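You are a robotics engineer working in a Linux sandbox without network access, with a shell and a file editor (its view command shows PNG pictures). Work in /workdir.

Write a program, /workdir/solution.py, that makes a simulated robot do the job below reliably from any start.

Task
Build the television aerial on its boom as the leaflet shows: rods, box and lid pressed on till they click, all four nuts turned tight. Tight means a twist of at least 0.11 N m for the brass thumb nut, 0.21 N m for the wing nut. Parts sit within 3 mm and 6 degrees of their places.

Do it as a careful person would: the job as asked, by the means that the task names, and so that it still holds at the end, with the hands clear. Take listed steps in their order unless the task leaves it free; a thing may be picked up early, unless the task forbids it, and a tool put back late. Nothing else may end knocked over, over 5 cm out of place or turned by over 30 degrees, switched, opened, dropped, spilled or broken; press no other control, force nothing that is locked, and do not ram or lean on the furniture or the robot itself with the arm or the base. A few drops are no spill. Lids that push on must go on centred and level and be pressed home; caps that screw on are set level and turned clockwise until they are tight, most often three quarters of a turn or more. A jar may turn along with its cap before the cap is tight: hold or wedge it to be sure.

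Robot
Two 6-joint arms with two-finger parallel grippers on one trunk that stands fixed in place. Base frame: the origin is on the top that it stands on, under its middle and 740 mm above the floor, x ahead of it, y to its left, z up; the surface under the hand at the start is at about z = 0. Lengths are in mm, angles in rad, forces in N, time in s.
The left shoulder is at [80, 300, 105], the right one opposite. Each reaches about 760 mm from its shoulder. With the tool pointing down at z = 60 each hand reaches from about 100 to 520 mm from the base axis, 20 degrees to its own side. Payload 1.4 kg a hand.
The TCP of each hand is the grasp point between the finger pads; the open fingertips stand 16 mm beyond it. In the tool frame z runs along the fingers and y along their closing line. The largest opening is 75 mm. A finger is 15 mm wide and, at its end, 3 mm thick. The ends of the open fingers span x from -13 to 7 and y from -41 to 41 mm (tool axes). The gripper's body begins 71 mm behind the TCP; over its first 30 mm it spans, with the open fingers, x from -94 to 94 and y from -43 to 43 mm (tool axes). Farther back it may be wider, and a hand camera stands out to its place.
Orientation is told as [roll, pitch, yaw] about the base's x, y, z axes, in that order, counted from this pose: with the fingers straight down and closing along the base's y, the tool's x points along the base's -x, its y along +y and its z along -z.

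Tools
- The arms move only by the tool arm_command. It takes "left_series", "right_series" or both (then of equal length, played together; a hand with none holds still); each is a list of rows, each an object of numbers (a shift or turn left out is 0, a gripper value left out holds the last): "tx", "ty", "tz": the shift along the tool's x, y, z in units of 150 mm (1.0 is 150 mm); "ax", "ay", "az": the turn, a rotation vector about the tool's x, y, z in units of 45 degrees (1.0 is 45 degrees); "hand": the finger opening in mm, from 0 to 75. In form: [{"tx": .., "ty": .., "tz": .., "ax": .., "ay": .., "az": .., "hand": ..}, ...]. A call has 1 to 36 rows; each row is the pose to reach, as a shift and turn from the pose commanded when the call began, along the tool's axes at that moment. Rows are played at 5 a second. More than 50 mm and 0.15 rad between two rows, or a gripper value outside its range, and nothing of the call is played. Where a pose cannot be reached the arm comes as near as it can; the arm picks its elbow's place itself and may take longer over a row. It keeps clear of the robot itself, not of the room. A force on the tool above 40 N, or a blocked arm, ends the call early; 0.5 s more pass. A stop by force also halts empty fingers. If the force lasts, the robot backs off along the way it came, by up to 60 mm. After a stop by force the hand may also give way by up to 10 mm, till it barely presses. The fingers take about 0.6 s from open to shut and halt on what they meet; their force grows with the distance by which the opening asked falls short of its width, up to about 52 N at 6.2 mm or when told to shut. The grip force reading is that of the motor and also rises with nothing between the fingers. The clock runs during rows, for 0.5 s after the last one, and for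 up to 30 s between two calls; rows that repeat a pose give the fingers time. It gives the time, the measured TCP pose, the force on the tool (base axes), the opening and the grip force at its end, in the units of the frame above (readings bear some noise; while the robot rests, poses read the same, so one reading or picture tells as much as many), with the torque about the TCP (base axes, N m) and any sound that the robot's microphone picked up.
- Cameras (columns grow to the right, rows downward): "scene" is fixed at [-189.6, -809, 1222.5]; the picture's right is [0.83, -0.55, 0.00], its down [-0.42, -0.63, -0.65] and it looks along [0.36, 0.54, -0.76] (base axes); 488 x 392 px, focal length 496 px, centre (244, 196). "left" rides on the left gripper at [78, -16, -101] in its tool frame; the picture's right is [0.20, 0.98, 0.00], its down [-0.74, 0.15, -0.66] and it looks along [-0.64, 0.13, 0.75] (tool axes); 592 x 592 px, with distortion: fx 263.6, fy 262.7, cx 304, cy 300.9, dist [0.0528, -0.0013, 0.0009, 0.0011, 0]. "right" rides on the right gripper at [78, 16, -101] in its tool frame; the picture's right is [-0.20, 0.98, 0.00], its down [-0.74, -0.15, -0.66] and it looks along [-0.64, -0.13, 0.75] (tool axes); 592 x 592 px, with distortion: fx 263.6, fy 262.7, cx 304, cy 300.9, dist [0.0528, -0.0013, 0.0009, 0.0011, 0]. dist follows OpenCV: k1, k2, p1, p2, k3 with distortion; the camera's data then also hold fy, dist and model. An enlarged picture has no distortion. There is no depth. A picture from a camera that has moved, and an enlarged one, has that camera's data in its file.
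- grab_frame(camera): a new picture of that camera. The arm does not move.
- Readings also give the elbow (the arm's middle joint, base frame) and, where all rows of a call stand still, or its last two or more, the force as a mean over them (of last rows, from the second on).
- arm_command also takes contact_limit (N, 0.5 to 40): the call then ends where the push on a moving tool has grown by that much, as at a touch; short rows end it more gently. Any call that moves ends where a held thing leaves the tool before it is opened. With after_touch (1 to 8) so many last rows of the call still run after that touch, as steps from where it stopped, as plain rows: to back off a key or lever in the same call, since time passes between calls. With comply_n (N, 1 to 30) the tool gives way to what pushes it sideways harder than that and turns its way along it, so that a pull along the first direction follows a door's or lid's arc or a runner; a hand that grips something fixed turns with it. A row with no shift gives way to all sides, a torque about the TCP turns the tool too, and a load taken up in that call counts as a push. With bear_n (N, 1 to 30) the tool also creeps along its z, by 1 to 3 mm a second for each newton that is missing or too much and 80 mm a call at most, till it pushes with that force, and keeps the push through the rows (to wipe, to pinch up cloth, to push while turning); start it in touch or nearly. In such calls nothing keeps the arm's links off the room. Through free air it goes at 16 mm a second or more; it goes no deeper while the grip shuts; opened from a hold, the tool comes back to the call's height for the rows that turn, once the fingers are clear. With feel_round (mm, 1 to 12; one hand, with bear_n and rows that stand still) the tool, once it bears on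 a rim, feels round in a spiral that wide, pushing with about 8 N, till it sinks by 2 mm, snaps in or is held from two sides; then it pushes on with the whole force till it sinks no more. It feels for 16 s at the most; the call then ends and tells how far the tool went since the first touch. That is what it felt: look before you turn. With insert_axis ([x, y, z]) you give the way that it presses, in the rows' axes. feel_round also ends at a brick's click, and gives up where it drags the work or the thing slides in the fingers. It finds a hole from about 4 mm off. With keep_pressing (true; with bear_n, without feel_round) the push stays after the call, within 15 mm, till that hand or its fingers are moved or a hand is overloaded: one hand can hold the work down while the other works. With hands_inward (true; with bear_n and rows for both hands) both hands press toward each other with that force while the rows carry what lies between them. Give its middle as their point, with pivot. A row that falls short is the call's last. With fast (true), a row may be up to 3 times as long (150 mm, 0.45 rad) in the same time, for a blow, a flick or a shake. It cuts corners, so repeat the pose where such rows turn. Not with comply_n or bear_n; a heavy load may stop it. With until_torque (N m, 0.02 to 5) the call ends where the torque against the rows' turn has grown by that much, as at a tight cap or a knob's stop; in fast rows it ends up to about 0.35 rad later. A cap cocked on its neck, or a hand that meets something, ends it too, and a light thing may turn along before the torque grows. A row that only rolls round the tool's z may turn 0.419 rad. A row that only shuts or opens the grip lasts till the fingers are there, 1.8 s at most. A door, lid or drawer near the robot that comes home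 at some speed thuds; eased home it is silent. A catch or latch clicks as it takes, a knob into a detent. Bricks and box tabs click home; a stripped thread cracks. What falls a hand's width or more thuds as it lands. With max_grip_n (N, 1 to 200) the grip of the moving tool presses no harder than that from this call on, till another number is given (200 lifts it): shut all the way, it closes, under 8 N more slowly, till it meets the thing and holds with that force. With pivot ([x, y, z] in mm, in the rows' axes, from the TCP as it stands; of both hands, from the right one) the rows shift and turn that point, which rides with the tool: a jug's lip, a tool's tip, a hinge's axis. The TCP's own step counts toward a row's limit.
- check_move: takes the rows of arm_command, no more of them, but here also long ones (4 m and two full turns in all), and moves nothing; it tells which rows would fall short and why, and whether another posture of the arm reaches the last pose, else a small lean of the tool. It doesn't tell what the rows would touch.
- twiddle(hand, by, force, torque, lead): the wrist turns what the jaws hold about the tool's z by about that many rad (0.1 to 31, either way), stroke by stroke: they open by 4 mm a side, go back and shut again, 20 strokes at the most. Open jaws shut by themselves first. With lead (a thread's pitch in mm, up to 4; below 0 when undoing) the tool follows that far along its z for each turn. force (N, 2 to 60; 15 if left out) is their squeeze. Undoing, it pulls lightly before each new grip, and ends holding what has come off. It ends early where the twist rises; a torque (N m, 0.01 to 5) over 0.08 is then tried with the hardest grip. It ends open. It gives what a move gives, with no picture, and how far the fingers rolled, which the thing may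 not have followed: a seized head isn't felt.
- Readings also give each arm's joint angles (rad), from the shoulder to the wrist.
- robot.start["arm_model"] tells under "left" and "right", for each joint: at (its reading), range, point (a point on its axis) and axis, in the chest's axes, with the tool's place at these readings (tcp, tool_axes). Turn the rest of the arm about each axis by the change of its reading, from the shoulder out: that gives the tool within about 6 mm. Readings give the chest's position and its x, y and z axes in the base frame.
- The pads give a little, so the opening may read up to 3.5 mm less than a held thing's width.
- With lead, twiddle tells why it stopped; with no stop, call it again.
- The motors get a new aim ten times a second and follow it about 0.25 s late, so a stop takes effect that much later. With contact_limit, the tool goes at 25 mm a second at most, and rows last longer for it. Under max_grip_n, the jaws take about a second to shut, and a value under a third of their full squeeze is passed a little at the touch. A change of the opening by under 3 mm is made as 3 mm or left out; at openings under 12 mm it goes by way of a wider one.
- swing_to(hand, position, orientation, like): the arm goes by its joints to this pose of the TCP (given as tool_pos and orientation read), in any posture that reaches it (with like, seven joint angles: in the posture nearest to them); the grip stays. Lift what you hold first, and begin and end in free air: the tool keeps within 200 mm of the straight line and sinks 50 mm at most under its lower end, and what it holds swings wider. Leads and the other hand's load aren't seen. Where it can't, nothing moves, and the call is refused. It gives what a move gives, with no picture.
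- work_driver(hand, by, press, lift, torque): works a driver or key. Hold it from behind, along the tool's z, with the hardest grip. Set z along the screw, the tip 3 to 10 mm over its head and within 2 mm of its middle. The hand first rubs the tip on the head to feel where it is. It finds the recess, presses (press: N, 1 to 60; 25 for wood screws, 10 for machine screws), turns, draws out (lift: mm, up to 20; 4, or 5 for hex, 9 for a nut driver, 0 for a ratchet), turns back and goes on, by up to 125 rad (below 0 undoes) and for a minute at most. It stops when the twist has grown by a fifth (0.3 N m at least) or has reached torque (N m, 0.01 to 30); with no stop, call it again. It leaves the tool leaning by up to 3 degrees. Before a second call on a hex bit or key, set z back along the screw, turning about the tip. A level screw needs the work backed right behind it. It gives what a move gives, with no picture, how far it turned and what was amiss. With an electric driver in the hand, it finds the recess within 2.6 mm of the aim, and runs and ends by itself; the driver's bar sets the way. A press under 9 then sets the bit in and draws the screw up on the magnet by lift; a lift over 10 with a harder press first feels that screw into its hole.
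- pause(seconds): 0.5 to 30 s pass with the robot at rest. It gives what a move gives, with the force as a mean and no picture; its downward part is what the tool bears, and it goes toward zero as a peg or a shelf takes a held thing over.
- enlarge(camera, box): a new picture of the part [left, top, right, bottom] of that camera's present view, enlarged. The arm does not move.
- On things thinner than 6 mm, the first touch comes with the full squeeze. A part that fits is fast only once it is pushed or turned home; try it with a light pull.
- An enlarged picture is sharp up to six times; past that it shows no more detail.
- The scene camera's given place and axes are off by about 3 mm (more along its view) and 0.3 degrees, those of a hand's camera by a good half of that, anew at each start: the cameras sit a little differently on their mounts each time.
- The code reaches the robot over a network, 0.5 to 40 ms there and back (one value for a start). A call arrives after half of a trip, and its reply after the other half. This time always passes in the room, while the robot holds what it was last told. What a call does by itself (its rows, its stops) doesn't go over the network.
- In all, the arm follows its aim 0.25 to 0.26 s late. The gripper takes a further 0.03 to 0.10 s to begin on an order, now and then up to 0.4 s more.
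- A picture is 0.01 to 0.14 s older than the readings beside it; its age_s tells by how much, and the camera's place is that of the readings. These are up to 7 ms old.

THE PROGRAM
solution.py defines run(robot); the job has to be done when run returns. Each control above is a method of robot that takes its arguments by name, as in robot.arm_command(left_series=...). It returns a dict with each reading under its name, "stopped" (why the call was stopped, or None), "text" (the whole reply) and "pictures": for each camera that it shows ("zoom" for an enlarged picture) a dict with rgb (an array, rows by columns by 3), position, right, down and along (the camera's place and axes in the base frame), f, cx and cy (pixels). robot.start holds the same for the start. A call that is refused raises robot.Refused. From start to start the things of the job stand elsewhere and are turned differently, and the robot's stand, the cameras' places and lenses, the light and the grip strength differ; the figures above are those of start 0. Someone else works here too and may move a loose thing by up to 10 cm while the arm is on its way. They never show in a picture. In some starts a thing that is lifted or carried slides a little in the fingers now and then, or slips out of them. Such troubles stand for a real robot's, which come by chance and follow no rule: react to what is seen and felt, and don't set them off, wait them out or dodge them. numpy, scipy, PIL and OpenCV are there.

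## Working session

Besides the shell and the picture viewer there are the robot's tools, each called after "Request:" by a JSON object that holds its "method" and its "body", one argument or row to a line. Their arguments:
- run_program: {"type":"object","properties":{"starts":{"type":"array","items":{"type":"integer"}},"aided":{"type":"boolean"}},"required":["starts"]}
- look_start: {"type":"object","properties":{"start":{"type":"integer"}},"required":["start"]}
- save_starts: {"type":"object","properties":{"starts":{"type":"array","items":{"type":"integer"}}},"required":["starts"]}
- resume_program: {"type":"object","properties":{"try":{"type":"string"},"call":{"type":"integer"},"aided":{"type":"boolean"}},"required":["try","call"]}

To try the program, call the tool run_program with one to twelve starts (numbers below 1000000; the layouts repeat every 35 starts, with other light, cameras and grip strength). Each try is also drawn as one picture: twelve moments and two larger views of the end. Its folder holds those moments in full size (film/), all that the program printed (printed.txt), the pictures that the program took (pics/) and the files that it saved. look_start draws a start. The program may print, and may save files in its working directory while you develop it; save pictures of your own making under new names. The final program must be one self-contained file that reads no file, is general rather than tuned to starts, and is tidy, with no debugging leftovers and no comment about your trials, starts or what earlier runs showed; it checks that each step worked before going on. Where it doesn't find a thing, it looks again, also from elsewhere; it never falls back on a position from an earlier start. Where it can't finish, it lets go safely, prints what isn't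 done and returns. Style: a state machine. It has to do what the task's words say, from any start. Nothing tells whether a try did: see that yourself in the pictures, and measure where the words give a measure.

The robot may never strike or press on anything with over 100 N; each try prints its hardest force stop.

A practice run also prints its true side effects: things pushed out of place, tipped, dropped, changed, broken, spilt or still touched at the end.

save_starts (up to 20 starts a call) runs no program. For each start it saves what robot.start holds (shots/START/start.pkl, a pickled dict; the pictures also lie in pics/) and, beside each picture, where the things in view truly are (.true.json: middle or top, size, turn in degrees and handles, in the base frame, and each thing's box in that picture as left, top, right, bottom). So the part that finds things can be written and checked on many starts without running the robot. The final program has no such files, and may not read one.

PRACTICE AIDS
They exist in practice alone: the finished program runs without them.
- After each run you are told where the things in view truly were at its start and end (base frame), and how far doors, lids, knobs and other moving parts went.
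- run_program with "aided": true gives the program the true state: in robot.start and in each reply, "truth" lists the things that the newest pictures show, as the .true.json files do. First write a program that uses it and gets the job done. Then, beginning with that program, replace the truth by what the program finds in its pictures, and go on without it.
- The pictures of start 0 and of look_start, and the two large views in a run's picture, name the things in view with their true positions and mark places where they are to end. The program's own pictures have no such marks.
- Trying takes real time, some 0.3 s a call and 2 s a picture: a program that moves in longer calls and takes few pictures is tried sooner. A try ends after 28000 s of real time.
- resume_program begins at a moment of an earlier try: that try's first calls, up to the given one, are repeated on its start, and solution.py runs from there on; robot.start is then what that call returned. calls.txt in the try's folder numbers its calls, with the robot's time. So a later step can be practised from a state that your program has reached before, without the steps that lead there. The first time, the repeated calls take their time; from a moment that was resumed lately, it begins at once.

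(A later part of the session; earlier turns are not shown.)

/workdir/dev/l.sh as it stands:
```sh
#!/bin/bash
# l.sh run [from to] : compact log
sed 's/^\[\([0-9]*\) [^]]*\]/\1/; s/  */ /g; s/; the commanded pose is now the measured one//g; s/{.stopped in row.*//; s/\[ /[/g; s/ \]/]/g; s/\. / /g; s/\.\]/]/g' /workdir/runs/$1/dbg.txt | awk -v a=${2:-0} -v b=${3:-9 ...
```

```bash
cd /workdir && dev/l.sh 035_start19 1625 1662 | grep -vE ' settled|hold.follow' | head -30; sed -n 1648,1660p runs/035_start19/calls.txt | tr '\n' ';'; echo; echo; dev/l.sh 035_start1 1375 1400; echo;  dev/l.sh 035_start1 1865 1960 | grep -vE ' look |MISS|held '
```

```text
1626 look 0.74 [0.6 -0 -0.5 0.1 -0.2 -0.4] guide 0.8 [-3 -0.7 1.1] off [2.6 0.5 0 -0.6 -0.4 0] T[330, -39, 35] 90 1
1626 > press rod
1630 ! arm_command None {'heard': 'snap'}
1631 pressed True snap p [318.4 -34.1 49.9] F [1.8 -2.4 0.5] aim-m [4 -3 -2 10 -12 -3] gap 15.3
1631 > release rod
1633 > check_seat rod
1634 at_seat [1.3 0.4 -1.4 -0 -0.6 0.4] [0.74, 0.8, 0.7, 0.86]
1634 > tick_off rod
1634 true T[330, -39, 34] 91 0
1634 > choose rod
1634 chain rod [186 -292 10] tilt 89 cost 3.89 right w 6 z [0.11 0.48 -0.87] 
1634 > approach rod
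1637 refind rod 0.79 moved [-1.44 -2.28 0.12 1 0.35 0.08] vs rest [2.17 0.52 0.23]
1637 > pick rod
1653 held rod True [0.86, 0.87] G [-0.3 -0.3 0.2 -0.4 -0.1 0.1] gap 5.0
1653 > put_down rod
1653 dest ([148.0, -101.0, 8.0], 90)
1655 ! arm_command None {'right hand out of reach, approached as far as the arm can': "row 22 (row 22: the arm would meet the robot's body; short by 11.0 mm and 0.07 rad)
1656 put_down: swing_to was refused: it found no way there; nothing moved
1656 > recover rod
1657 > recover_load rod
1658 > put_down rod
1658 dest ([148.0, -101.0, 8.0], 90)
1659 put_down: swing_to was refused: it found no way there; nothing moved
1659 > recover rod
1660 > recover_load rod
1661 > put_down rod
1661 dest ([148.0, -101.0, 8.0], 90)
1662 put_down: swing_to was refused: it found no way there; nothing moved
1662 > recover rod
1648 2682.5 s arm_command;1649 2683.2 s arm_command;1650 2684.0 s arm_command;1651 2685.9 s arm_command;1652 2687.4 s arm_command;1653 2687.4 s enlarge;1654 2698.3 s arm_command;1655 2703.2 s arm_command;1656 2704.5 s arm_command;1657 2704.6 s enlarge;1658 2706.0 s arm_command;1659 2706.0 s enlarge;1660 2707.4 s arm_command;

1377 ! arm_command None {'heard': 'snap'}
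1378 pressed True snap p [323.1 93.2 49.8] F [-0.7 0.2 0.6] aim-m [5 -3 -0 8 -6 2] gap 15.2
1378 > release reflector
1380 > check_seat reflector
1381 at_seat [-0.8 0.4 0.7 0.1 -0.2 -1.4] [0.74, 0.6, 0.62, 0.82]
1381 > tick_off reflector
1381 true T[330, 91, 34] 89 0
1381 > choose reflector
1381 chain rod [387 -171 9] tilt 90 cost 3.40 left w 24 z [0.71 -0.02 -0.71] 
1381 > approach rod
1383 refind rod 0.82 moved [-0.36 3.39 -0.44 -0.36 -0.23 2.31] vs rest [0.44 -0.25 -0.2]
1383 hold.follow [-0.36 3.39 -0.44 -0.36 -0.23 2.31] floor 0.4 score 0.82
1383 notice +unknown thing[483 -307 8] 0.00 +rod[480 -426 6] 0.55 +unknown thing[457 45 8] 0.00 +unknown thing[442 -253 8] 0.00 +unknown thing[440 -86 8] 0.00 +unknown th
1383 > pick rod
1385 pick: the rod is no longer under the hand
1385 > recover rod
1387 > look_round rod
1389 notice +rod[389 -171 9] 0.75 -unknown thing[483 -307 8] -unknown thing[442 -253 8] -unknown thing[440 -86 8] -unknown thing[441 -29 8] -unknown thing[440 -180 8] -un
1389 > choose rod
1389 chain rod [389 -171 9] tilt 89 cost 4.11 left w 24 z [0.71 -0.03 -0.7] 
1389 > approach rod
1391 refind rod 0.73 moved [2.62 3.32 -0.47 -0.23 0.54 1.37] vs rest [0.4 -0.46 0.22]
1391 hold.follow [2.62 3.32 -0.47 -0.23 0.54 1.37] floor 0.3 score 0.0
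1391 notice +unknown thing[489 -310 8] 0.00 +unknown thing[462 52 8] 0.00 +unknown thing[445 -255 8] 0.00 +unknown thing[444 -228 8] 0.00 +unknown thing[443 -94 8] 0.00 +
1391 > pick rod
1393 pick: the rod is no longer under the hand
1393 > recover rod
1395 > look_round rod
1399 notice +rod[392 -172 8] 0.80 +rod[463 -159 7] 0.77 -rod[465 -154 8] -unknown thing[489 -310 8] -unknown thing[445 -255 8] -unknown thing[444 -228 8] -unknown thing[4
1399 > choose rod
1399 chain rod [392 -172 8] tilt 89 cost 4.24 right w 6 z [0 -0 -1] 
1399 > approach rod

1882 settled [-7 4.03 7.44] -> [-22.66 5.87 10.73 3.39 5.86 -2.02] calls 24 F [-0.7 2.8 -1.9]
1882 pick: the fingers met something at the rod
1882 > recover rod
1882 > look_round rod
1886 notice +rod[149 -480 10] 0.78
1886 > choose rod
1886 chain rod [149 -480 10] tilt 90 cost 2.04 right w 24 z [0.56 -0.22 -0.8] 
1886 > approach rod
1887 ! arm_command None {'right hand out of reach, approached as far as the arm can': "row 30 (row 30: the arm would meet the robot's body; short by 4.0 mm and 0.105 rad)
1889 ! arm_command None {'right hand out of reach, approached as far as the arm can': "row 2 (row 2: the arm would meet the robot's body; short by 3.0 mm and 0.07 rad)"}
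1891 ! arm_command None {'right hand out of reach, approached as far as the arm can': "row 1 (row 1: the arm would meet the robot's body; short by 3.0 mm and 0.07 rad)"}
1893 refind rod 0.81 moved [-0.42 0.29 -0.25 -0.36 0.1 -0.38] vs rest [1.62 -0.03 -0.11]
1893 hold.follow [-0.42 0.29 -0.25 -0.36 0.1 -0.38] floor 1.6 score 0.78
1893 > pick rod
1894 ! arm_command None {'right hand out of reach, approached as far as the arm can': "row 1 (row 1: the arm would meet the robot's body; short by 15.0 mm and 0.017 rad)"
1895 hold.follow [-0.08 0.03 1.08 0.11 0.31 0.04] floor 2.7 score 0.83
1896 ! arm_command None {'right hand out of reach, approached as far as the arm can': "row 10 (row 10: the arm would meet the robot's body; short by 6.0 mm and 0.0 rad)"}
1897 pick: arm_command was refused: row 1 steps farther than a row can; nothing moved
1897 > recover rod
1897 > look_round rod
1899 ! arm_command None {'right hand out of reach, approached as far as the arm can': 'row 25 (row 25: joint 4 at its end (1 is at the shoulder); short by 34.0 mm and 0.1
1902 notice +rod[148 -480 11] 0.69
1902 > choose rod
1902 chain rod [148 -480 11] tilt 89 cost 2.57 right w 24 z [0.67 -0.28 -0.69] 
1902 > approach rod
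1904 refind rod 0.75 moved [-0.97 -0.15 -0.51 0.13 -0.02 -0.57] vs rest [2.31 -0.24 0.41]
1904 hold.follow [-0.97 -0.15 -0.51 0.13 -0.02 -0.57] floor 2.2 score 0.83
1904 > pick rod
1906 hold.follow [0.76 0.74 -0.33 0.29 0.39 0.03] floor 1.8 score 0.78
1907 ! arm_command None {'right hand out of reach, approached as far as the arm can': "row 3 (row 3: the arm would meet the robot's body; short by 6.0 mm and 0.017 rad)"}
1908 ! arm_command None {'right hand out of reach, approached as far as the arm can': "row 1 (row 1: the arm would meet the robot's body; short by 8.0 mm and 0.052 rad)"}
1931 settled [-3.98 1.96 1.74] -> [-16.69 0.21 2.14 1.28 5.07 -1.88] calls 24 F [0.5 -0.4 -2.4]
1931 pick: the fingers met something at the rod
1931 > recover rod
1932 > look_round rod
1937 notice +rod[147 -484 10] 0.68
1937 > choose rod
1937 chain rod [147 -484 10] tilt 89 cost 2.77 right w 24 z [0.54 -0.25 -0.8] 
1937 > approach rod
1938 ! arm_command None {'right hand out of reach, approached as far as the arm can': "row 14 (row 14: the arm would meet the robot's body; short by 3.0 mm and 0.14 rad)"
1940 ! arm_command None {'right hand out of reach, approached as far as the arm can': "row 19 (row 19: the arm would meet the robot's body; short by 4.0 mm and 0.052 rad)
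1942 ! arm_command None {'right hand out of reach, approached as far as the arm can': "row 1 (row 1: the arm would meet the robot's body; short by 6.0 mm and 0.07 rad)"}
1944 refind rod 0.77 moved [2.13 5.04 0.1 1.28 -0.7 0.36] vs rest [1.97 -0.18 0.1]
1944 hold.follow [2.13 5.04 0.1 1.28 -0.7 0.36] floor 1.9 score 0.78
1944 > pick rod
1945 ! arm_command None {'right hand out of reach, approached as far as the arm can': "row 1 (row 1: the arm would meet the robot's body; short by 13.0 mm and 0.07 rad)"}
1946 hold.follow [0.09 0.22 0.57 0.3 0.5 -0.03] floor 2.4 score 0.77
1947 ! arm_command None {'right hand out of reach, approached as far as the arm can': "row 9 (row 9: the arm would meet the robot's body; short by 4.0 mm and 0.017 rad)"}
1948 ! arm_command None {'right hand out of reach, approached as far as the arm can': "row 1 (row 1: the arm would meet the robot's body; short by 11.0 mm and 0.07 rad)"}
1955 pick: arm_command was refused: row 1 steps farther than a row can; nothing moved
1955 > recover rod
1955 > look_round rod
1956 ! arm_command None {'right hand out of reach, approached as far as the arm can': 'row 9 (row 9: joint 4 at its end (1 is at the shoulder); short by 12.0 mm and 0.087
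1959 notice +rod[146 -480 11] 0.68
1959 > choose rod
1959 chain rod [146 -480 11] tilt 89 cost 3.26 right w 24 z [0.67 -0.28 -0.69] 
1959 > approach rod
```

```bash
cd /workdir && wc -l src/*.py && cat src/d_arm.py
```

```text
   226 src/a_geom.py
   151 src/b_shapes.py
   271 src/c_vision.py
   281 src/d_arm.py
   127 src/e_room.py
   139 src/f_calib.py
   201 src/g_parts.py
   254 src/h_cell.py
   357 src/i_grasp.py
   207 src/j_hands.py
   149 src/k_mount.py
   114 src/l_screw.py
   256 src/z_job.py
  2733 total
# ---------------------------------------------------------------------------
# An arm: its kinematics, the errors of its readings, and moving it in spite of friction
# ---------------------------------------------------------------------------

LINKS = np.array([(0, 0, 0), (20, 0, 105), (0, 0, 264), (-60, 0, 245), (0, 0, 74), (0, 0, 0)], float)
WRIST_TO_TCP = np.array([44.0, 0.0, 166.4])
STIFFNESS = np.array([80, 80, 80, 10, 10, 10.0])                    # N m / rad
PLAY = np.array([2.6, 0.5, 0.3, 1.0, 1.6, 0.7]) * 1e-3              # rad, between a motor and its link
JUMP = 5e-3                                                         # rad, of a joint that breaks loose
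# Errors of the readings: six joint zeros (rad), the base's place (mm), and four joints' sag (rad / N m).
ERROR_MEAN = np.r_[np.zeros(9), np.array([0.08, 0.0, 0.44, 0.45]) * DEG]
ERROR_SPREAD = np.r_[np.array([1, 1, 1, 2.5, 2.5, 2.5]) * DEG, 5, 5, 4, np.array([0.04, 0.06, 0.15, 0.3]) * DEG]


class Trouble(Exception):
    """A step has not gone as planned."""


class NoWay(Trouble):
    """A move could not be planned, so nothing has moved."""


def turns_about(axis, angles):
    """Rotation matrices about the x, y or z axis (0, 1 or 2)."""
    i, j = (axis + 1) % 3, (axis + 2) % 3
    R = np.zeros(np.shape(angles) + (3, 3))
    R[..., axis, axis] = 1
    R[..., i, i] = R[..., j, j] = np.cos(angles)
    R[..., j, i] = np.sin(angles)
    R[..., i, j] = -np.sin(angles)
    return R


class Kinematics:
    """All methods take one posture or pose, or a stack of them."""

    def __init__(self, model, chest):
        joints = [0, 1, 3, 4, 5, 6]
        self.base = np.r_[np.add(model["point"][0], chest)[:2], 0.0]
        self.mirror = math.copysign(1, self.base[1])
        self.limits = np.array(model["range"])[joints].T
        self.signs = np.array([-self.mirror, 1, 1, 1, -self.mirror, -self.mirror])
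        self.errors = ERROR_MEAN.copy()

    def chain(self, q):
        """The tool's pose as the robot reckons it, and each joint's place and axis."""
        angles = (q - np.array([0, 0, 0, 0, math.pi / 2, 0])) * self.signs
        R, p, places, axes = np.eye(3), self.base + np.zeros(q.shape[:-1] + (3,)), [], []
        for i, axis in enumerate((2, 1, 1, 1, 0, 2)):
            p = p + R @ LINKS[i]
            R = R @ turns_about(axis, angles[..., i])
            places.append(p)
            axes.append(R[..., axis] * self.signs[i])
        T = np.zeros(q.shape[:-1] + (4, 4))
        T[..., :3, :3], T[..., :3, 3], T[..., 3, 3] = R, p + R @ WRIST_TO_TCP, 1
        return T, np.stack(places, -2), np.stack(axes, -2)

    def roll(self, q):
        """How far the hand is turned clockwise about its z."""
        return q[..., 5] * self.signs[5]

    def jacobian(self, q):
        T, places, axes = self.chain(q)
        return np.concatenate([np.cross(axes, T[..., None, :3, 3] - places), axes], -1).swapaxes(-1, -2)

    def strain(self, q, force):
        """How far beyond the posture the joints have to aim for the tool to push with this force (N)."""
        return np.sum(self.jacobian(q)[..., :3, :] * np.asarray(force)[..., None], -2) / 1000 / STIFFNESS

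    def weight_torques(self, q):
        """Torques (N m) of the arm's own weight on its four middle joints."""
        T, places, axes = self.chain(q)
        ends = np.concatenate([places[..., 2:, :], T[..., None, :3, 3]], -2)
        middles, masses = (places[..., 1:, :] + ends) / 2, np.array([1.2, 1.0, 0.4, 0.4, 0.7])
        moments = [np.einsum("k,...kj->...j", masses[i:], middles[..., i:, :] - places[..., i + 1, None, :])
                   for i in range(4)]
        return np.sum(np.cross(np.stack(moments, -2), -9.81e-3 * Z) * axes[..., 1:5, :], -1)

    def bend(self, q):
        """True joint angles less the read ones."""
        bend = self.errors[:6] + np.zeros_like(q)
        bend[..., 1:5] += self.errors[9:] * self.weight_torques(q)
        return bend

    def pose_at(self, q):
        """The tool's true pose at these readings."""
        T = self.chain(q + self.bend(q))[0]
        T[..., :3, 3] += self.errors[6:9]
        return T

    def error_slopes(self, q):
        """The tool's nudge for a unit of each error."""
        J = self.jacobian(q + self.bend(q))
        return np.c_[J, np.eye(6, 3), J[:, 1:5] * self.weight_torques(q)]

    def solve(self, T):
        """The readings at which the tool truly has this pose, and their margin to the joints' ends (rad)."""
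        R = T[..., :3, :3]
        x, y, z = np.moveaxis(T[..., :3, 3] - R @ WRIST_TO_TCP - self.base - self.errors[6:9], -1, 0)
        azimuth = np.arctan2(y, x)
        R = turns_about(2, -azimuth) @ R
        pitch = np.arctan2(R[..., 0, 2], R[..., 2, 2]) % (2 * math.pi)
        out = np.hypot(x, y) - LINKS[4, 2] * np.sin(pitch) - LINKS[1, 0]
        up = z - LINKS[4, 2] * np.cos(pitch) - LINKS[1, 2]
        upper, fore = norm(LINKS[2]), norm(LINKS[3])
        stretch = (out ** 2 + up ** 2 - upper ** 2 - fore ** 2) / (2 * upper * fore)
        fold = np.arccos(np.clip(stretch, -1, 1))
        shoulder = np.arctan2(out, up) - np.arctan2(fore * np.sin(fold), upper + fore * np.cos(fold))
        elbow = fold - math.atan2(LINKS[3, 0], LINKS[3, 2])
        q = np.stack([azimuth, shoulder, elbow, pitch - shoulder - elbow, -np.arcsin(np.clip(R[..., 1, 2], -1, 1)),
                      np.arctan2(R[..., 1, 0], R[..., 1, 1])], -1) * self.signs
        q[..., 4] += math.pi / 2
        q -= self.bend(q - self.bend(q))
        margin = np.minimum(q - self.limits[0], self.limits[1] - q).min(-1)
        return q, np.minimum(margin, np.minimum(1.5 * (0.985 - stretch), shoulder + 0.75))


def line_between(A, B, step_mm=30.0, step_rad=0.1):
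    """Poses along the straight way from A to B, without A."""
    d = gap(A, B)
    n = max(1, math.ceil(max(norm(d[:3]) / step_mm, norm(d[3:]) / step_rad)))
    return np.array([nudge(A, d * k / n) for k in range(1, n + 1)])


class Arm(Kinematics):
    """The motors stop short of their aim by their friction, so each row leads its goal by that much."""

    def __init__(self, robot, side):
        super().__init__(robot.start["arm_model"][side], robot.start["chest position"])
        self.robot, self.side = robot, side
        self.mount = CAMERA[side]
        self.friction = np.array([4.5, 13, 11, 12, 11, 9]) * 1e-3
        self.droop = np.zeros(6)
        self.slack = np.zeros(6)              # on which side of its play each link is, -1 to 1
        self.motors, self.heard = None, ""
        self.note(robot.start)
        self.aim, self.aim_known = self.motors.copy(), False
        self.hand = self.opening

    def note(self, reply):
        """Take over the readings of a reply."""
        motors = np.array(reply[self.side + "_joint angles"])[[0, 1, 3, 4, 5, 6]]
        if self.motors is not None:
            self.slack = np.clip(self.slack + (motors - self.motors) / PLAY, -1, 1)
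        self.motors, self.q = motors, motors - PLAY * self.slack
        self.pose = self.pose_at(self.q)
        self.opening = reply[self.side + "_finger_gap"]
        self.force = np.array(reply.get(self.side + "_mean force", reply[self.side + "_contact_force"]))
        self.reply = reply

    def call(self, tool, **arguments):
        try:
            reply = getattr(self.robot, tool)(**arguments)
        except self.robot.Refused as refusal:
            raise Trouble(f"{tool} was refused: {refusal}") from refusal
        self.heard += str(reply.get("heard") or "")
        if self.side + "_joint angles" in reply:
            self.note(reply)
        return reply

    def send(self, aims, hand=None, **options):
        """Play these joint aims as rows.  Returns why the robot stopped early, or None."""
        for first in range(0, len(aims), 36):
            chunk = np.array(aims[first:first + 36])
            rows = []
            for T in inv(self.chain(self.aim)[0]) @ self.chain(chunk)[0]:
                numbers = np.r_[T[:3, 3] / 150, rotvec(T[:3, :3]) / (45 * DEG)]
                rows.append(dict(zip(("tx", "ty", "tz", "ax", "ay", "az"), numbers.tolist())))
            if hand is not None:
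                rows[0]["hand"] = self.hand = float(hand)
            stopped = self.call("arm_command", **{self.side + "_series": rows}, **options)["stopped"]
            self.aim = chunk[-1]
            if stopped:
                self.aim, self.aim_known = self.motors.copy(), False
                return stopped
        return None

    def anchor(self):
        """Give the robot an absolute aim, where the arm is now.  Only for free air."""
        aim = np.clip(self.motors, self.limits[0] + 0.02, self.limits[1] - 0.02)
        T = self.chain(aim)[0]
        self.call("swing_to", hand=self.side, position=T[:3, 3].tolist(), like=np.insert(aim, 2, 0).tolist(),
                  orientation=Rotation.from_matrix(T[:3, :3] @ DOWN).as_euler("xyz").tolist())
        self.aim, self.aim_known = aim, True

    def follow(self, path, push=(0, 0, 0), free=False, **options):
        """Go through these postures.  push gives a force (N) to bear with, for all rows or for each."""
        path = np.atleast_2d(path)
        loads = self.strain(path, push)
        held, way, aims = self.q.copy(), np.zeros(6), []
        for q, load in zip(path, loads):
            moves = np.abs(q - held) > 2e-3
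            way[moves], held[moves] = np.sign(q - held)[moves], q[moves]
            aims.append(held + way * (self.friction + PLAY) + load - self.droop)
        rest = aims[-1] - way * self.friction
        before, rows = self.aim, []
        for aim in aims + [aims[-1], rest]:
            aim = np.clip(aim, self.limits[0] + 0.003, self.limits[1] - 0.003)
            distance, angle = apart(*self.chain(np.array([before, aim]))[0])
            n = 1 + int(max(distance / 44, angle / 0.13))
            rows += [before + (aim - before) * k / n for k in range(1, n + 1)]
            before = aim
        start = self.q
        stopped = self.send(rows, **options)
        if free and self.aim_known:
            miss = self.q - path[-1]
            if np.abs(miss).max() > 0.035:
                self.aim_known = False
            else:
                far = np.abs(path[-1] - (path[-3] if len(path) > 2 else start)) > 0.01
                self.friction = np.clip(self.friction - 0.15 * far * way * miss, 0.002, 0.04)
                self.droop += 0.15 * far * miss
        return stopped

    def glide(self, T, step_mm=30.0, step_rad=0.1, **options):
        """Take the tool to a pose along a straight line."""
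        path, margin = self.solve(line_between(self.pose, T, step_mm, step_rad))
        if margin.min() < -0.03:
            raise NoWay("a pose is out of reach")
        return self.follow(path, **options)

    def inch(self, steps):
        """Turn single joints by a little.  They stick and then jump, so each is led more and more until it has gone."""
        way = np.sign(steps) * (np.abs(steps) > JUMP / 2)
        goal = self.q + steps
        for lead in (0.5, 0.7, 0.9, 1.1, 1.3, 1.6, 2.0, None):
            going = (way * (goal - self.q) > JUMP / 2) & (lead is not None)
            aim = np.where(going, goal + way * (PLAY + (lead or 0) * self.friction), self.motors) - self.droop
            stopped = way.any() and self.send([np.where(way != 0, aim, self.aim)])
            if stopped or not going.any():
                return stopped

    def settle(self, T, within=1.2):
        """Correct what is left between the TCP and a place close by: by the wrist, and by one more joint for the depth."""
        for _ in range(3):
            miss, J = gap(self.pose, T)[:3], self.jacobian(self.q)[:3]
            deep = max((1, 2), key=lambda joint: abs(J[:, joint] @ self.pose[:3, 2]))
            joints = [3, 4] + [deep] * bool(abs(miss @ self.pose[:3, 2]) > within)
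            steps = np.zeros(6)
            steps[joints] = np.linalg.lstsq(J[:, joints], miss, rcond=None)[0]
            if norm(miss) < within or np.abs(steps).max() < JUMP / 2 or self.inch(steps):
                return

    def press(self, T):
        """Bear down at this pose harder and harder, until something snaps home.  Returns whether it has."""
        q = self.solve(T)[0]
        for force in range(9, 40, 3):
            if self.follow([q, q], push=-force * Z) or "snap" in self.heard:
                break
        self.follow([q, q], push=np.outer((force / 2 * self.aim_known, 0), -Z))
        return "snap" in self.heard

    def grip(self, opening, **options):
        """Open or shut the fingers, and give them time to get there."""
        self.send([self.aim] * 4, hand=opening, **options)

    def look(self, points=None, border=1.15):
        """A picture of the hand's camera; enlarged round these points, if any are given."""
        box_px = None if points is None else self.frame_round(points, border)
        if box_px is None:
            view = View(self.call("grab_frame", camera=self.side)["pictures"][self.side])
        else:
            view = View(self.call("enlarge", camera=self.side, box=box_px)["pictures"]["zoom"])
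        view.pose = self.pose @ self.mount
        return view

    def frame_round(self, points, border):
        """The square part of the picture that holds these points, or None if that is most of it."""
        uv = self.lens.pixels(carry(inv(self.pose @ self.mount), points))
        low, high = np.clip(uv.min(0), 0, self.lens.size), np.clip(uv.max(0), 0, self.lens.size)
        side = max(border * (high - low).max(), self.lens.size[0] / 6)
        if side > 0.75 * self.lens.size[0]:
            return None
        corner = np.clip((low + high - side) / 2, 0, self.lens.size - side)
        return [int(v) for v in (*corner, *(corner + side))]

    def lens(self):
        return View(self.robot.start["pictures"][self.side])
```

```bash
cd /workdir && cat src/e_room.py src/a_geom.py
```

```text
# ---------------------------------------------------------------------------
# Obstacles, as maps of heights, and ways between them
# ---------------------------------------------------------------------------

WORK_AREA = ((-265, 435), (-505, 600))       # the table's free part, in the boom's frame
PARKED = np.array([-1.55, -0.1, 1.35, 1.2, math.pi / 2, 0.0])


class Heights:
    """The height of the obstacles over each square millimetre, with each widened by a margin."""
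    CORNER, SIZE = np.array([-300, -1200]), (1300, 2400)

    def __init__(self, solids, margin):
        self.cells = np.zeros(self.SIZE, np.int16)
        for points in sorted(solids, key=lambda p: p[:, 2].max()):
            rim = cv2.convexHull(np.rint((points[:, :2] - self.CORNER)[:, ::-1] * 8).astype(np.int32))
            top = math.ceil(points[:, 2].max() - 0.3)
            cv2.fillConvexPoly(self.cells, rim, top, shift=3)
            cv2.polylines(self.cells, [rim], True, top, round(2 * margin), shift=3)

    def above(self, P):
        """How far each point lies above the obstacles."""
        i, j = np.moveaxis(np.clip(np.rint(P[..., :2] - self.CORNER), 0, np.subtract(self.SIZE, 1)).astype(int), -1, 0)
        return P[..., 2] - self.cells[i, j]

    def clearance(self, points, poses):
        """The least height of the points above the obstacles, at each of the poses."""
        return self.above(carry_all(poses, points)).min(-1)


def solids_of(shape, T):
    return [carry(T, piece.points) for piece in shape.pieces]


def slab(xs, ys, top):
    return np.array([(x, y, top) for x in xs for y in ys], float)


def furniture(boom, leaflet):
    """What stands round the work: the cradle, the leaflet, the wall, and other people's kits."""
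    (_, back), (right, left) = WORK_AREA
    room = [slab((back + 25, 700), (-1500, 1500), 900),
            slab((-130, back), (right - 30, -1500), 70), slab((230, back), (right - 200, -1500), 300),
            slab((-300, back), (left + 130, 1500), 170), slab((230, back), (left + 130, 1500), 300)]
    stand = [slab((x, 190), (-217, 217), (x + 14) * 265 / 142) for x in range(-4, 140, 10)]
    return ([carry(boom, points) for points in room] + [carry(leaflet, points) for points in stand]
            + solids_of(BOOM, boom) + solids_of(STEP, boom))


class Obstacles:
    """What one arm has to keep clear of while the other is parked."""

    def __init__(self, arm, solids):
        self.arm = arm
        x, y, _ = arm.base
        solids = solids + [circle((x, y, 150), Z, 48), circle((x, -y, 450), Z, 70),
                           slab((x - 70, x + 80), (-y, -y * 2.5), 550), slab((-200, 55), (-90, 90), 500),
                           slab((x - 40, x + 40), (y - 102, y + 102), 8), slab((x - 40, x + 40), (-y - 102, -y + 102), 8)]
        self.tight, self.loose = Heights(solids, 1.5), Heights(solids, 9)

    def room(self, P):
        """How far the points lie above the obstacles, at the least; 0 if one of them is close beside an obstacle."""
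        return np.minimum(self.tight.above(P).min(-1), np.maximum(self.loose.above(P).min(-1), 0))

    def bulk_clearance(self, q, T, opening):
        """Of the hand's body, the wrist and the forearm."""
        places = self.arm.chain(q)[1]
        round_it = np.array([(0, 0, -40), (35, 0, -20), (-35, 0, -20), (0, 40, -20), (0, -40, -20)])
        links = [places[..., 3:4, :] * (1 - t) + places[..., 2:3, :] * t + round_it for t in (0, 0.3, 0.6)]
        return self.room(np.concatenate(links + [carry_all(T, hand_points(round(opening))[1])], -2))

    def far_clearance(self, q, T, opening, load=None):
        """Of the whole hand, and of the points that it carries."""
        points = hand_points(round(opening))[0][::3]
        points = points if load is None else np.r_[points, load]
        return np.minimum(self.room(carry_all(T, points)), self.bulk_clearance(q, T, opening))

    def routes(self, start, goal):
        """Corner postures of the ways to try: leaning the arm back more and more, then by a detour."""
        def raised(q, lean):
            return np.r_[q[0], max(q[1] - lean, min(q[1], -0.45)), q[2:]]

        leans = sorted(itertools.product((0, 0.12, 0.3, 0.55), repeat=2), key=sum)
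        for a, b in leans:
            yield [start, raised(start, a), raised(goal, b), goal]
        dice = np.random.default_rng(0)
        for k in range(150):
            a, b = leans[k % len(leans)]
            first, last = raised(start, a), raised(goal, b)
            middle = np.r_[0.0, PARKED[1:]] if k % 3 else (first + last) / 2
            vias = [np.where(dice.random(6) < 0.5, q, middle + dice.normal(0, 0.002 * k, 6)) for q in (first, last)]
            yield [start, first, *np.clip(vias, self.arm.limits[0] + 0.05, self.arm.limits[1] - 0.05), last, goal]

    def way_to(self, goal, opening, load=None):
        """Postures that lead to the goal, clear of everything."""
        arm, best = self.arm, (math.inf, None)
        ends = np.array([arm.q, goal])
        needed = np.clip(self.far_clearance(ends, arm.pose_at(ends), opening, load) - 2, 0, 15)
        for corners in self.routes(*ends):
            path = joint_path(arm, corners, 10)
            gone = 10.0 * np.arange(len(path))
            wanted = np.minimum(np.minimum(needed[0] + 0.2 * gone, needed[1] + 0.2 * gone[::-1]), 15)
            clear = self.far_clearance(path, arm.pose_at(path), opening, load)
            short = (wanted - clear + 20 * (clear < 0))[1:].max(initial=0)
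            best = min(best, (short, corners), key=lambda item: item[0])
            if short <= 0:
                break
        if best[0] > 10:
            raise NoWay("there is no clear way")
        return joint_path(arm, best[1], 36)


def joint_path(kinematics, corners, step_mm):
    """Postures between the corners, so close that no point of the hand moves much more than a step."""
    path = []
    for a, b in zip(corners, corners[1:]):
        T = kinematics.chain(np.linspace(a, b, 5))[0]
        moves = np.array([apart(A, B) for A, B in zip(T, T[1:])]).max(0) * 4
        path += list(np.linspace(a, b, 1 + math.ceil(max(moves[0], 330 * moves[1]) / step_mm))[1:])
    return np.array(path or [corners[-1]])


def tool_axes(heading, lean=0.0, roll=0.0, side_lean=0.0):
    """The tool pointing down, rolled about itself, then leaned outward along the heading."""
    return rot(Z * heading) @ rot(-Y * lean) @ rot(X * side_lean) @ rot(Z * roll) @ DOWN


import copy
import functools
import itertools
import math
from dataclasses import dataclass, field

import cv2
import numpy as np
from scipy.spatial import ConvexHull
from scipy.spatial.transform import Rotation

# ---------------------------------------------------------------------------
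# Rigid motions (4 x 4 matrices, mm and rad)
# ---------------------------------------------------------------------------

X, Y, Z = np.eye(3)
DEG = math.pi / 180
DOWN = np.diag([-1.0, 1.0, -1.0])          # tool axes at orientation [0, 0, 0]


def norm(v):
    return math.sqrt(float(np.dot(v, v)))


def unit(v):
    return np.asarray(v, float) / max(norm(v), 1e-12)


def cross(a, b):
    return np.array([a[1] * b[2] - a[2] * b[1], a[2] * b[0] - a[0] * b[2], a[0] * b[1] - a[1] * b[0]])


def rot(v):
    """Rotation matrix of a rotation vector."""
    return cv2.Rodrigues(np.array(v, float))[0]


def rotvec(R):
    return Rotation.from_matrix(R).as_rotvec()


def pose(p=(0, 0, 0), R=None):
    T = np.eye(4)
    T[:3, 3] = p
    if R is not None:
        T[:3, :3] = R
    return T


def shift(x, y, z):
    return pose((x, y, z))


def turn(axis, angle):
    return pose(R=rot(np.asarray(axis, float) * angle))


def inv(T):
    return pose(-T[:3, :3].T @ T[:3, 3], T[:3, :3].T)


def carry(T, P):
    return np.asarray(P, float) @ T[:3, :3].T + T[:3, 3]


def carry_all(poses, P):
    """The points, carried by each of a stack of poses."""
    return P @ poses[..., :3, :3].swapaxes(-1, -2) + poses[..., None, :3, 3]


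def nudge(T, d):
    """T shifted by d[:3] and turned by d[3:] about its own origin, along the outer axes."""
    return pose(T[:3, 3] + d[:3], rot(d[3:]) @ T[:3, :3])


def gap(A, B):
    """The nudge that takes A to B."""
    return np.r_[B[:3, 3] - A[:3, 3], rotvec(B[:3, :3] @ A[:3, :3].T)]


def lever(arm):
    """Turns a nudge about one point into the same nudge about the point that lies arm beyond it."""
    M = np.eye(6)
    M[:3, 3:] = np.cross(np.eye(3), arm).T
    return M


def apart(A, B):
    """Distance and angle between two poses."""
    d = gap(A, B)
    return norm(d[:3]), norm(d[3:])


def angle_between(a, b):
    return math.atan2(norm(cross(a, b)), float(np.dot(a, b)))


def wrap(a):
    return (a + math.pi) % (2 * math.pi) - math.pi


# ---------------------------------------------------------------------------
# Shapes: unions of convex pieces, with the edges that a camera can see
# ---------------------------------------------------------------------------

class Piece:
    """A convex solid.  An edge is a row of: two ends, two face normals, a crease flag."""

    def __init__(self, points, tone, along=None, creases=True):
        points = np.asarray(points, float)
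        hull = ConvexHull(points)
        eq = hull.equations
        rows = []
        for i, (tri, beside) in enumerate(zip(hull.simplices, hull.neighbors)):
            for k, j in enumerate(beside):
                bend = eq[i, :3] @ eq[j, :3]
                a, b = points[np.delete(tri, k)]
                if j > i and bend < 0.99999 and (along is None or abs(unit(b - a) @ along) > 0.9):
                    rows.append(np.r_[a, b, eq[i, :3], eq[j, :3], creases and bend < 0.9])
        self.edges, self.tone, self.weight = np.array(rows), tone, 1.0
        self.points, self.triangles = points[hull.vertices], points[hull.simplices]
        self.planes, self.volume = np.unique(eq.round(5), axis=0), hull.volume
        self.centre = (points.min(0) + points.max(0)) / 2
        self.radius = np.linalg.norm(points - self.centre, axis=1).max()


class Rim:
    """The edge round an opening in a flat face."""

    def __init__(self, corners, normal, weight=1.0):
        n = np.tile(unit(normal), (len(corners), 1))
        self.edges = np.c_[corners, np.roll(corners, 1, 0), n, n, np.ones(len(corners))]
        self.tone, self.weight, self.points = "hole", weight, None


def hole(centre, normal, radius, weight=1.5):
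    return Rim(circle(centre, normal, radius, 16), normal, weight)


def circle(centre, normal, radius, n=20):
    normal = unit(normal)
    u = unit(cross(normal, X if abs(normal[0]) < 0.8 else Y))
    a = np.arange(n)[:, None] * 2 * math.pi / n
    return centre + radius * (1 + 3.3 / n ** 2) * (np.cos(a) * u + np.sin(a) * cross(normal, u))


def box(xs, ys, zs, tone, rounding=0.0):
    corners = np.array(list(itertools.product(sorted(xs), sorted(ys), sorted(zs))), float)
    if not rounding:
        return Piece(corners, tone)
    out = np.sign(corners - corners.mean(0))
    ways = [unit(w) for w in itertools.product((0, 1), repeat=3) if any(w)]
    return Piece([c + rounding * s * (1.03 * w - 1) for c, s in zip(corners, out) for w in ways],
                 tone, creases=False)


def tube(a, b, radius, tone, ends=True, end_radius=None):
    a, b = np.array(a, float), np.array(b, float)
    points = np.r_[circle(a, b - a, radius), circle(b, b - a, end_radius or radius)]
    return Piece(points, tone, None if ends else unit(b - a))


def prism(outline, axis, span, tone):
    """A flat outline, given in the other two axes, drawn out along one axis."""
    return Piece([np.insert(np.array(p, float), axis, s) for p in outline for s in span], tone)


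def weighted(weight, item):
    """The item, with its edges counting this much in a fit."""
    item.weight = weight
    return item


def displaced(item, offset):
    item = copy.copy(item)
    item.edges = item.edges + np.r_[offset, offset, np.zeros(7)]
    if item.points is not None:
        item.points, item.triangles, item.centre = item.points + offset, item.triangles + offset, item.centre + offset
        item.planes = item.planes - np.outer(item.planes[:, :3] @ offset, (0, 0, 0, 1))
    return item


class Shape:
    def __init__(self, *items):
        self.items = items
        self.pieces = [p for p in items if p.points is not None]
        self.edges = np.vstack([np.c_[p.edges, np.full(len(p.edges), p.weight)] for p in items])
        self.tones = np.concatenate([[p.tone] * len(p.edges) for p in items])
        self.points = np.vstack([p.points for p in self.pieces])
        self.centres = np.array([p.centre for p in self.pieces])
        self.radii = np.array([p.radius for p in self.pieces])
        self.radius = np.linalg.norm(self.points, axis=1).max()

    def hides(self, P, eye, margin=-0.06):
        """Which of the points P lie behind or inside the shape, seen from the eye."""
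        hidden = np.zeros(len(P), bool)
        ray = eye - P
        length = np.einsum("ij,ij->i", ray, ray)
        for piece in self.pieces:
            to = piece.centre - P
            t = np.clip(np.einsum("ij,ij->i", to, ray) / length, 0, 1)
            off = to - t[:, None] * ray
            near = np.flatnonzero(~hidden & (np.einsum("ij,ij->i", off, off) < (piece.radius + 1 + margin) ** 2))
            if len(near):
                height = P[near] @ piece.planes[:, :3].T + piece.planes[:, 3] - margin
                rate = ray[near] @ piece.planes[:, :3].T
                t = -height / np.where(np.abs(rate) < 1e-9, 1e-9, rate)
                enter = np.where(rate <= -1e-9, t, 0).max(1)
                hidden[near] = np.maximum(enter, 0) < np.where(rate > -1e-9, t, 1).min(1)
        return hidden

    def skin(self, spacing):
        """Points spread over the surface, about this far apart."""
        points, triangles = [self.points], np.vstack([p.triangles for p in self.pieces])
        steps = 1 + (1.5 * np.linalg.norm(triangles - np.roll(triangles, 1, 1), axis=2).max(1) / spacing).astype(int)
        for n in np.unique(steps):
            i, j = np.triu_indices(n + 1)
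            points.append((np.c_[i, j - i, n - j] / n @ triangles[steps == n]).reshape(-1, 3))
        points = np.vstack(points)
        return points[np.unique(np.floor(points / spacing) @ (1e6, 1e3, 1), return_index=True)[1]]

    def distance(self, P):
        """A lower bound of each point's distance from the shape (below 0 inside)."""
        return np.min([(P @ p.planes[:, :3].T + p.planes[:, 3]).max(1) for p in self.pieces], axis=0)
```

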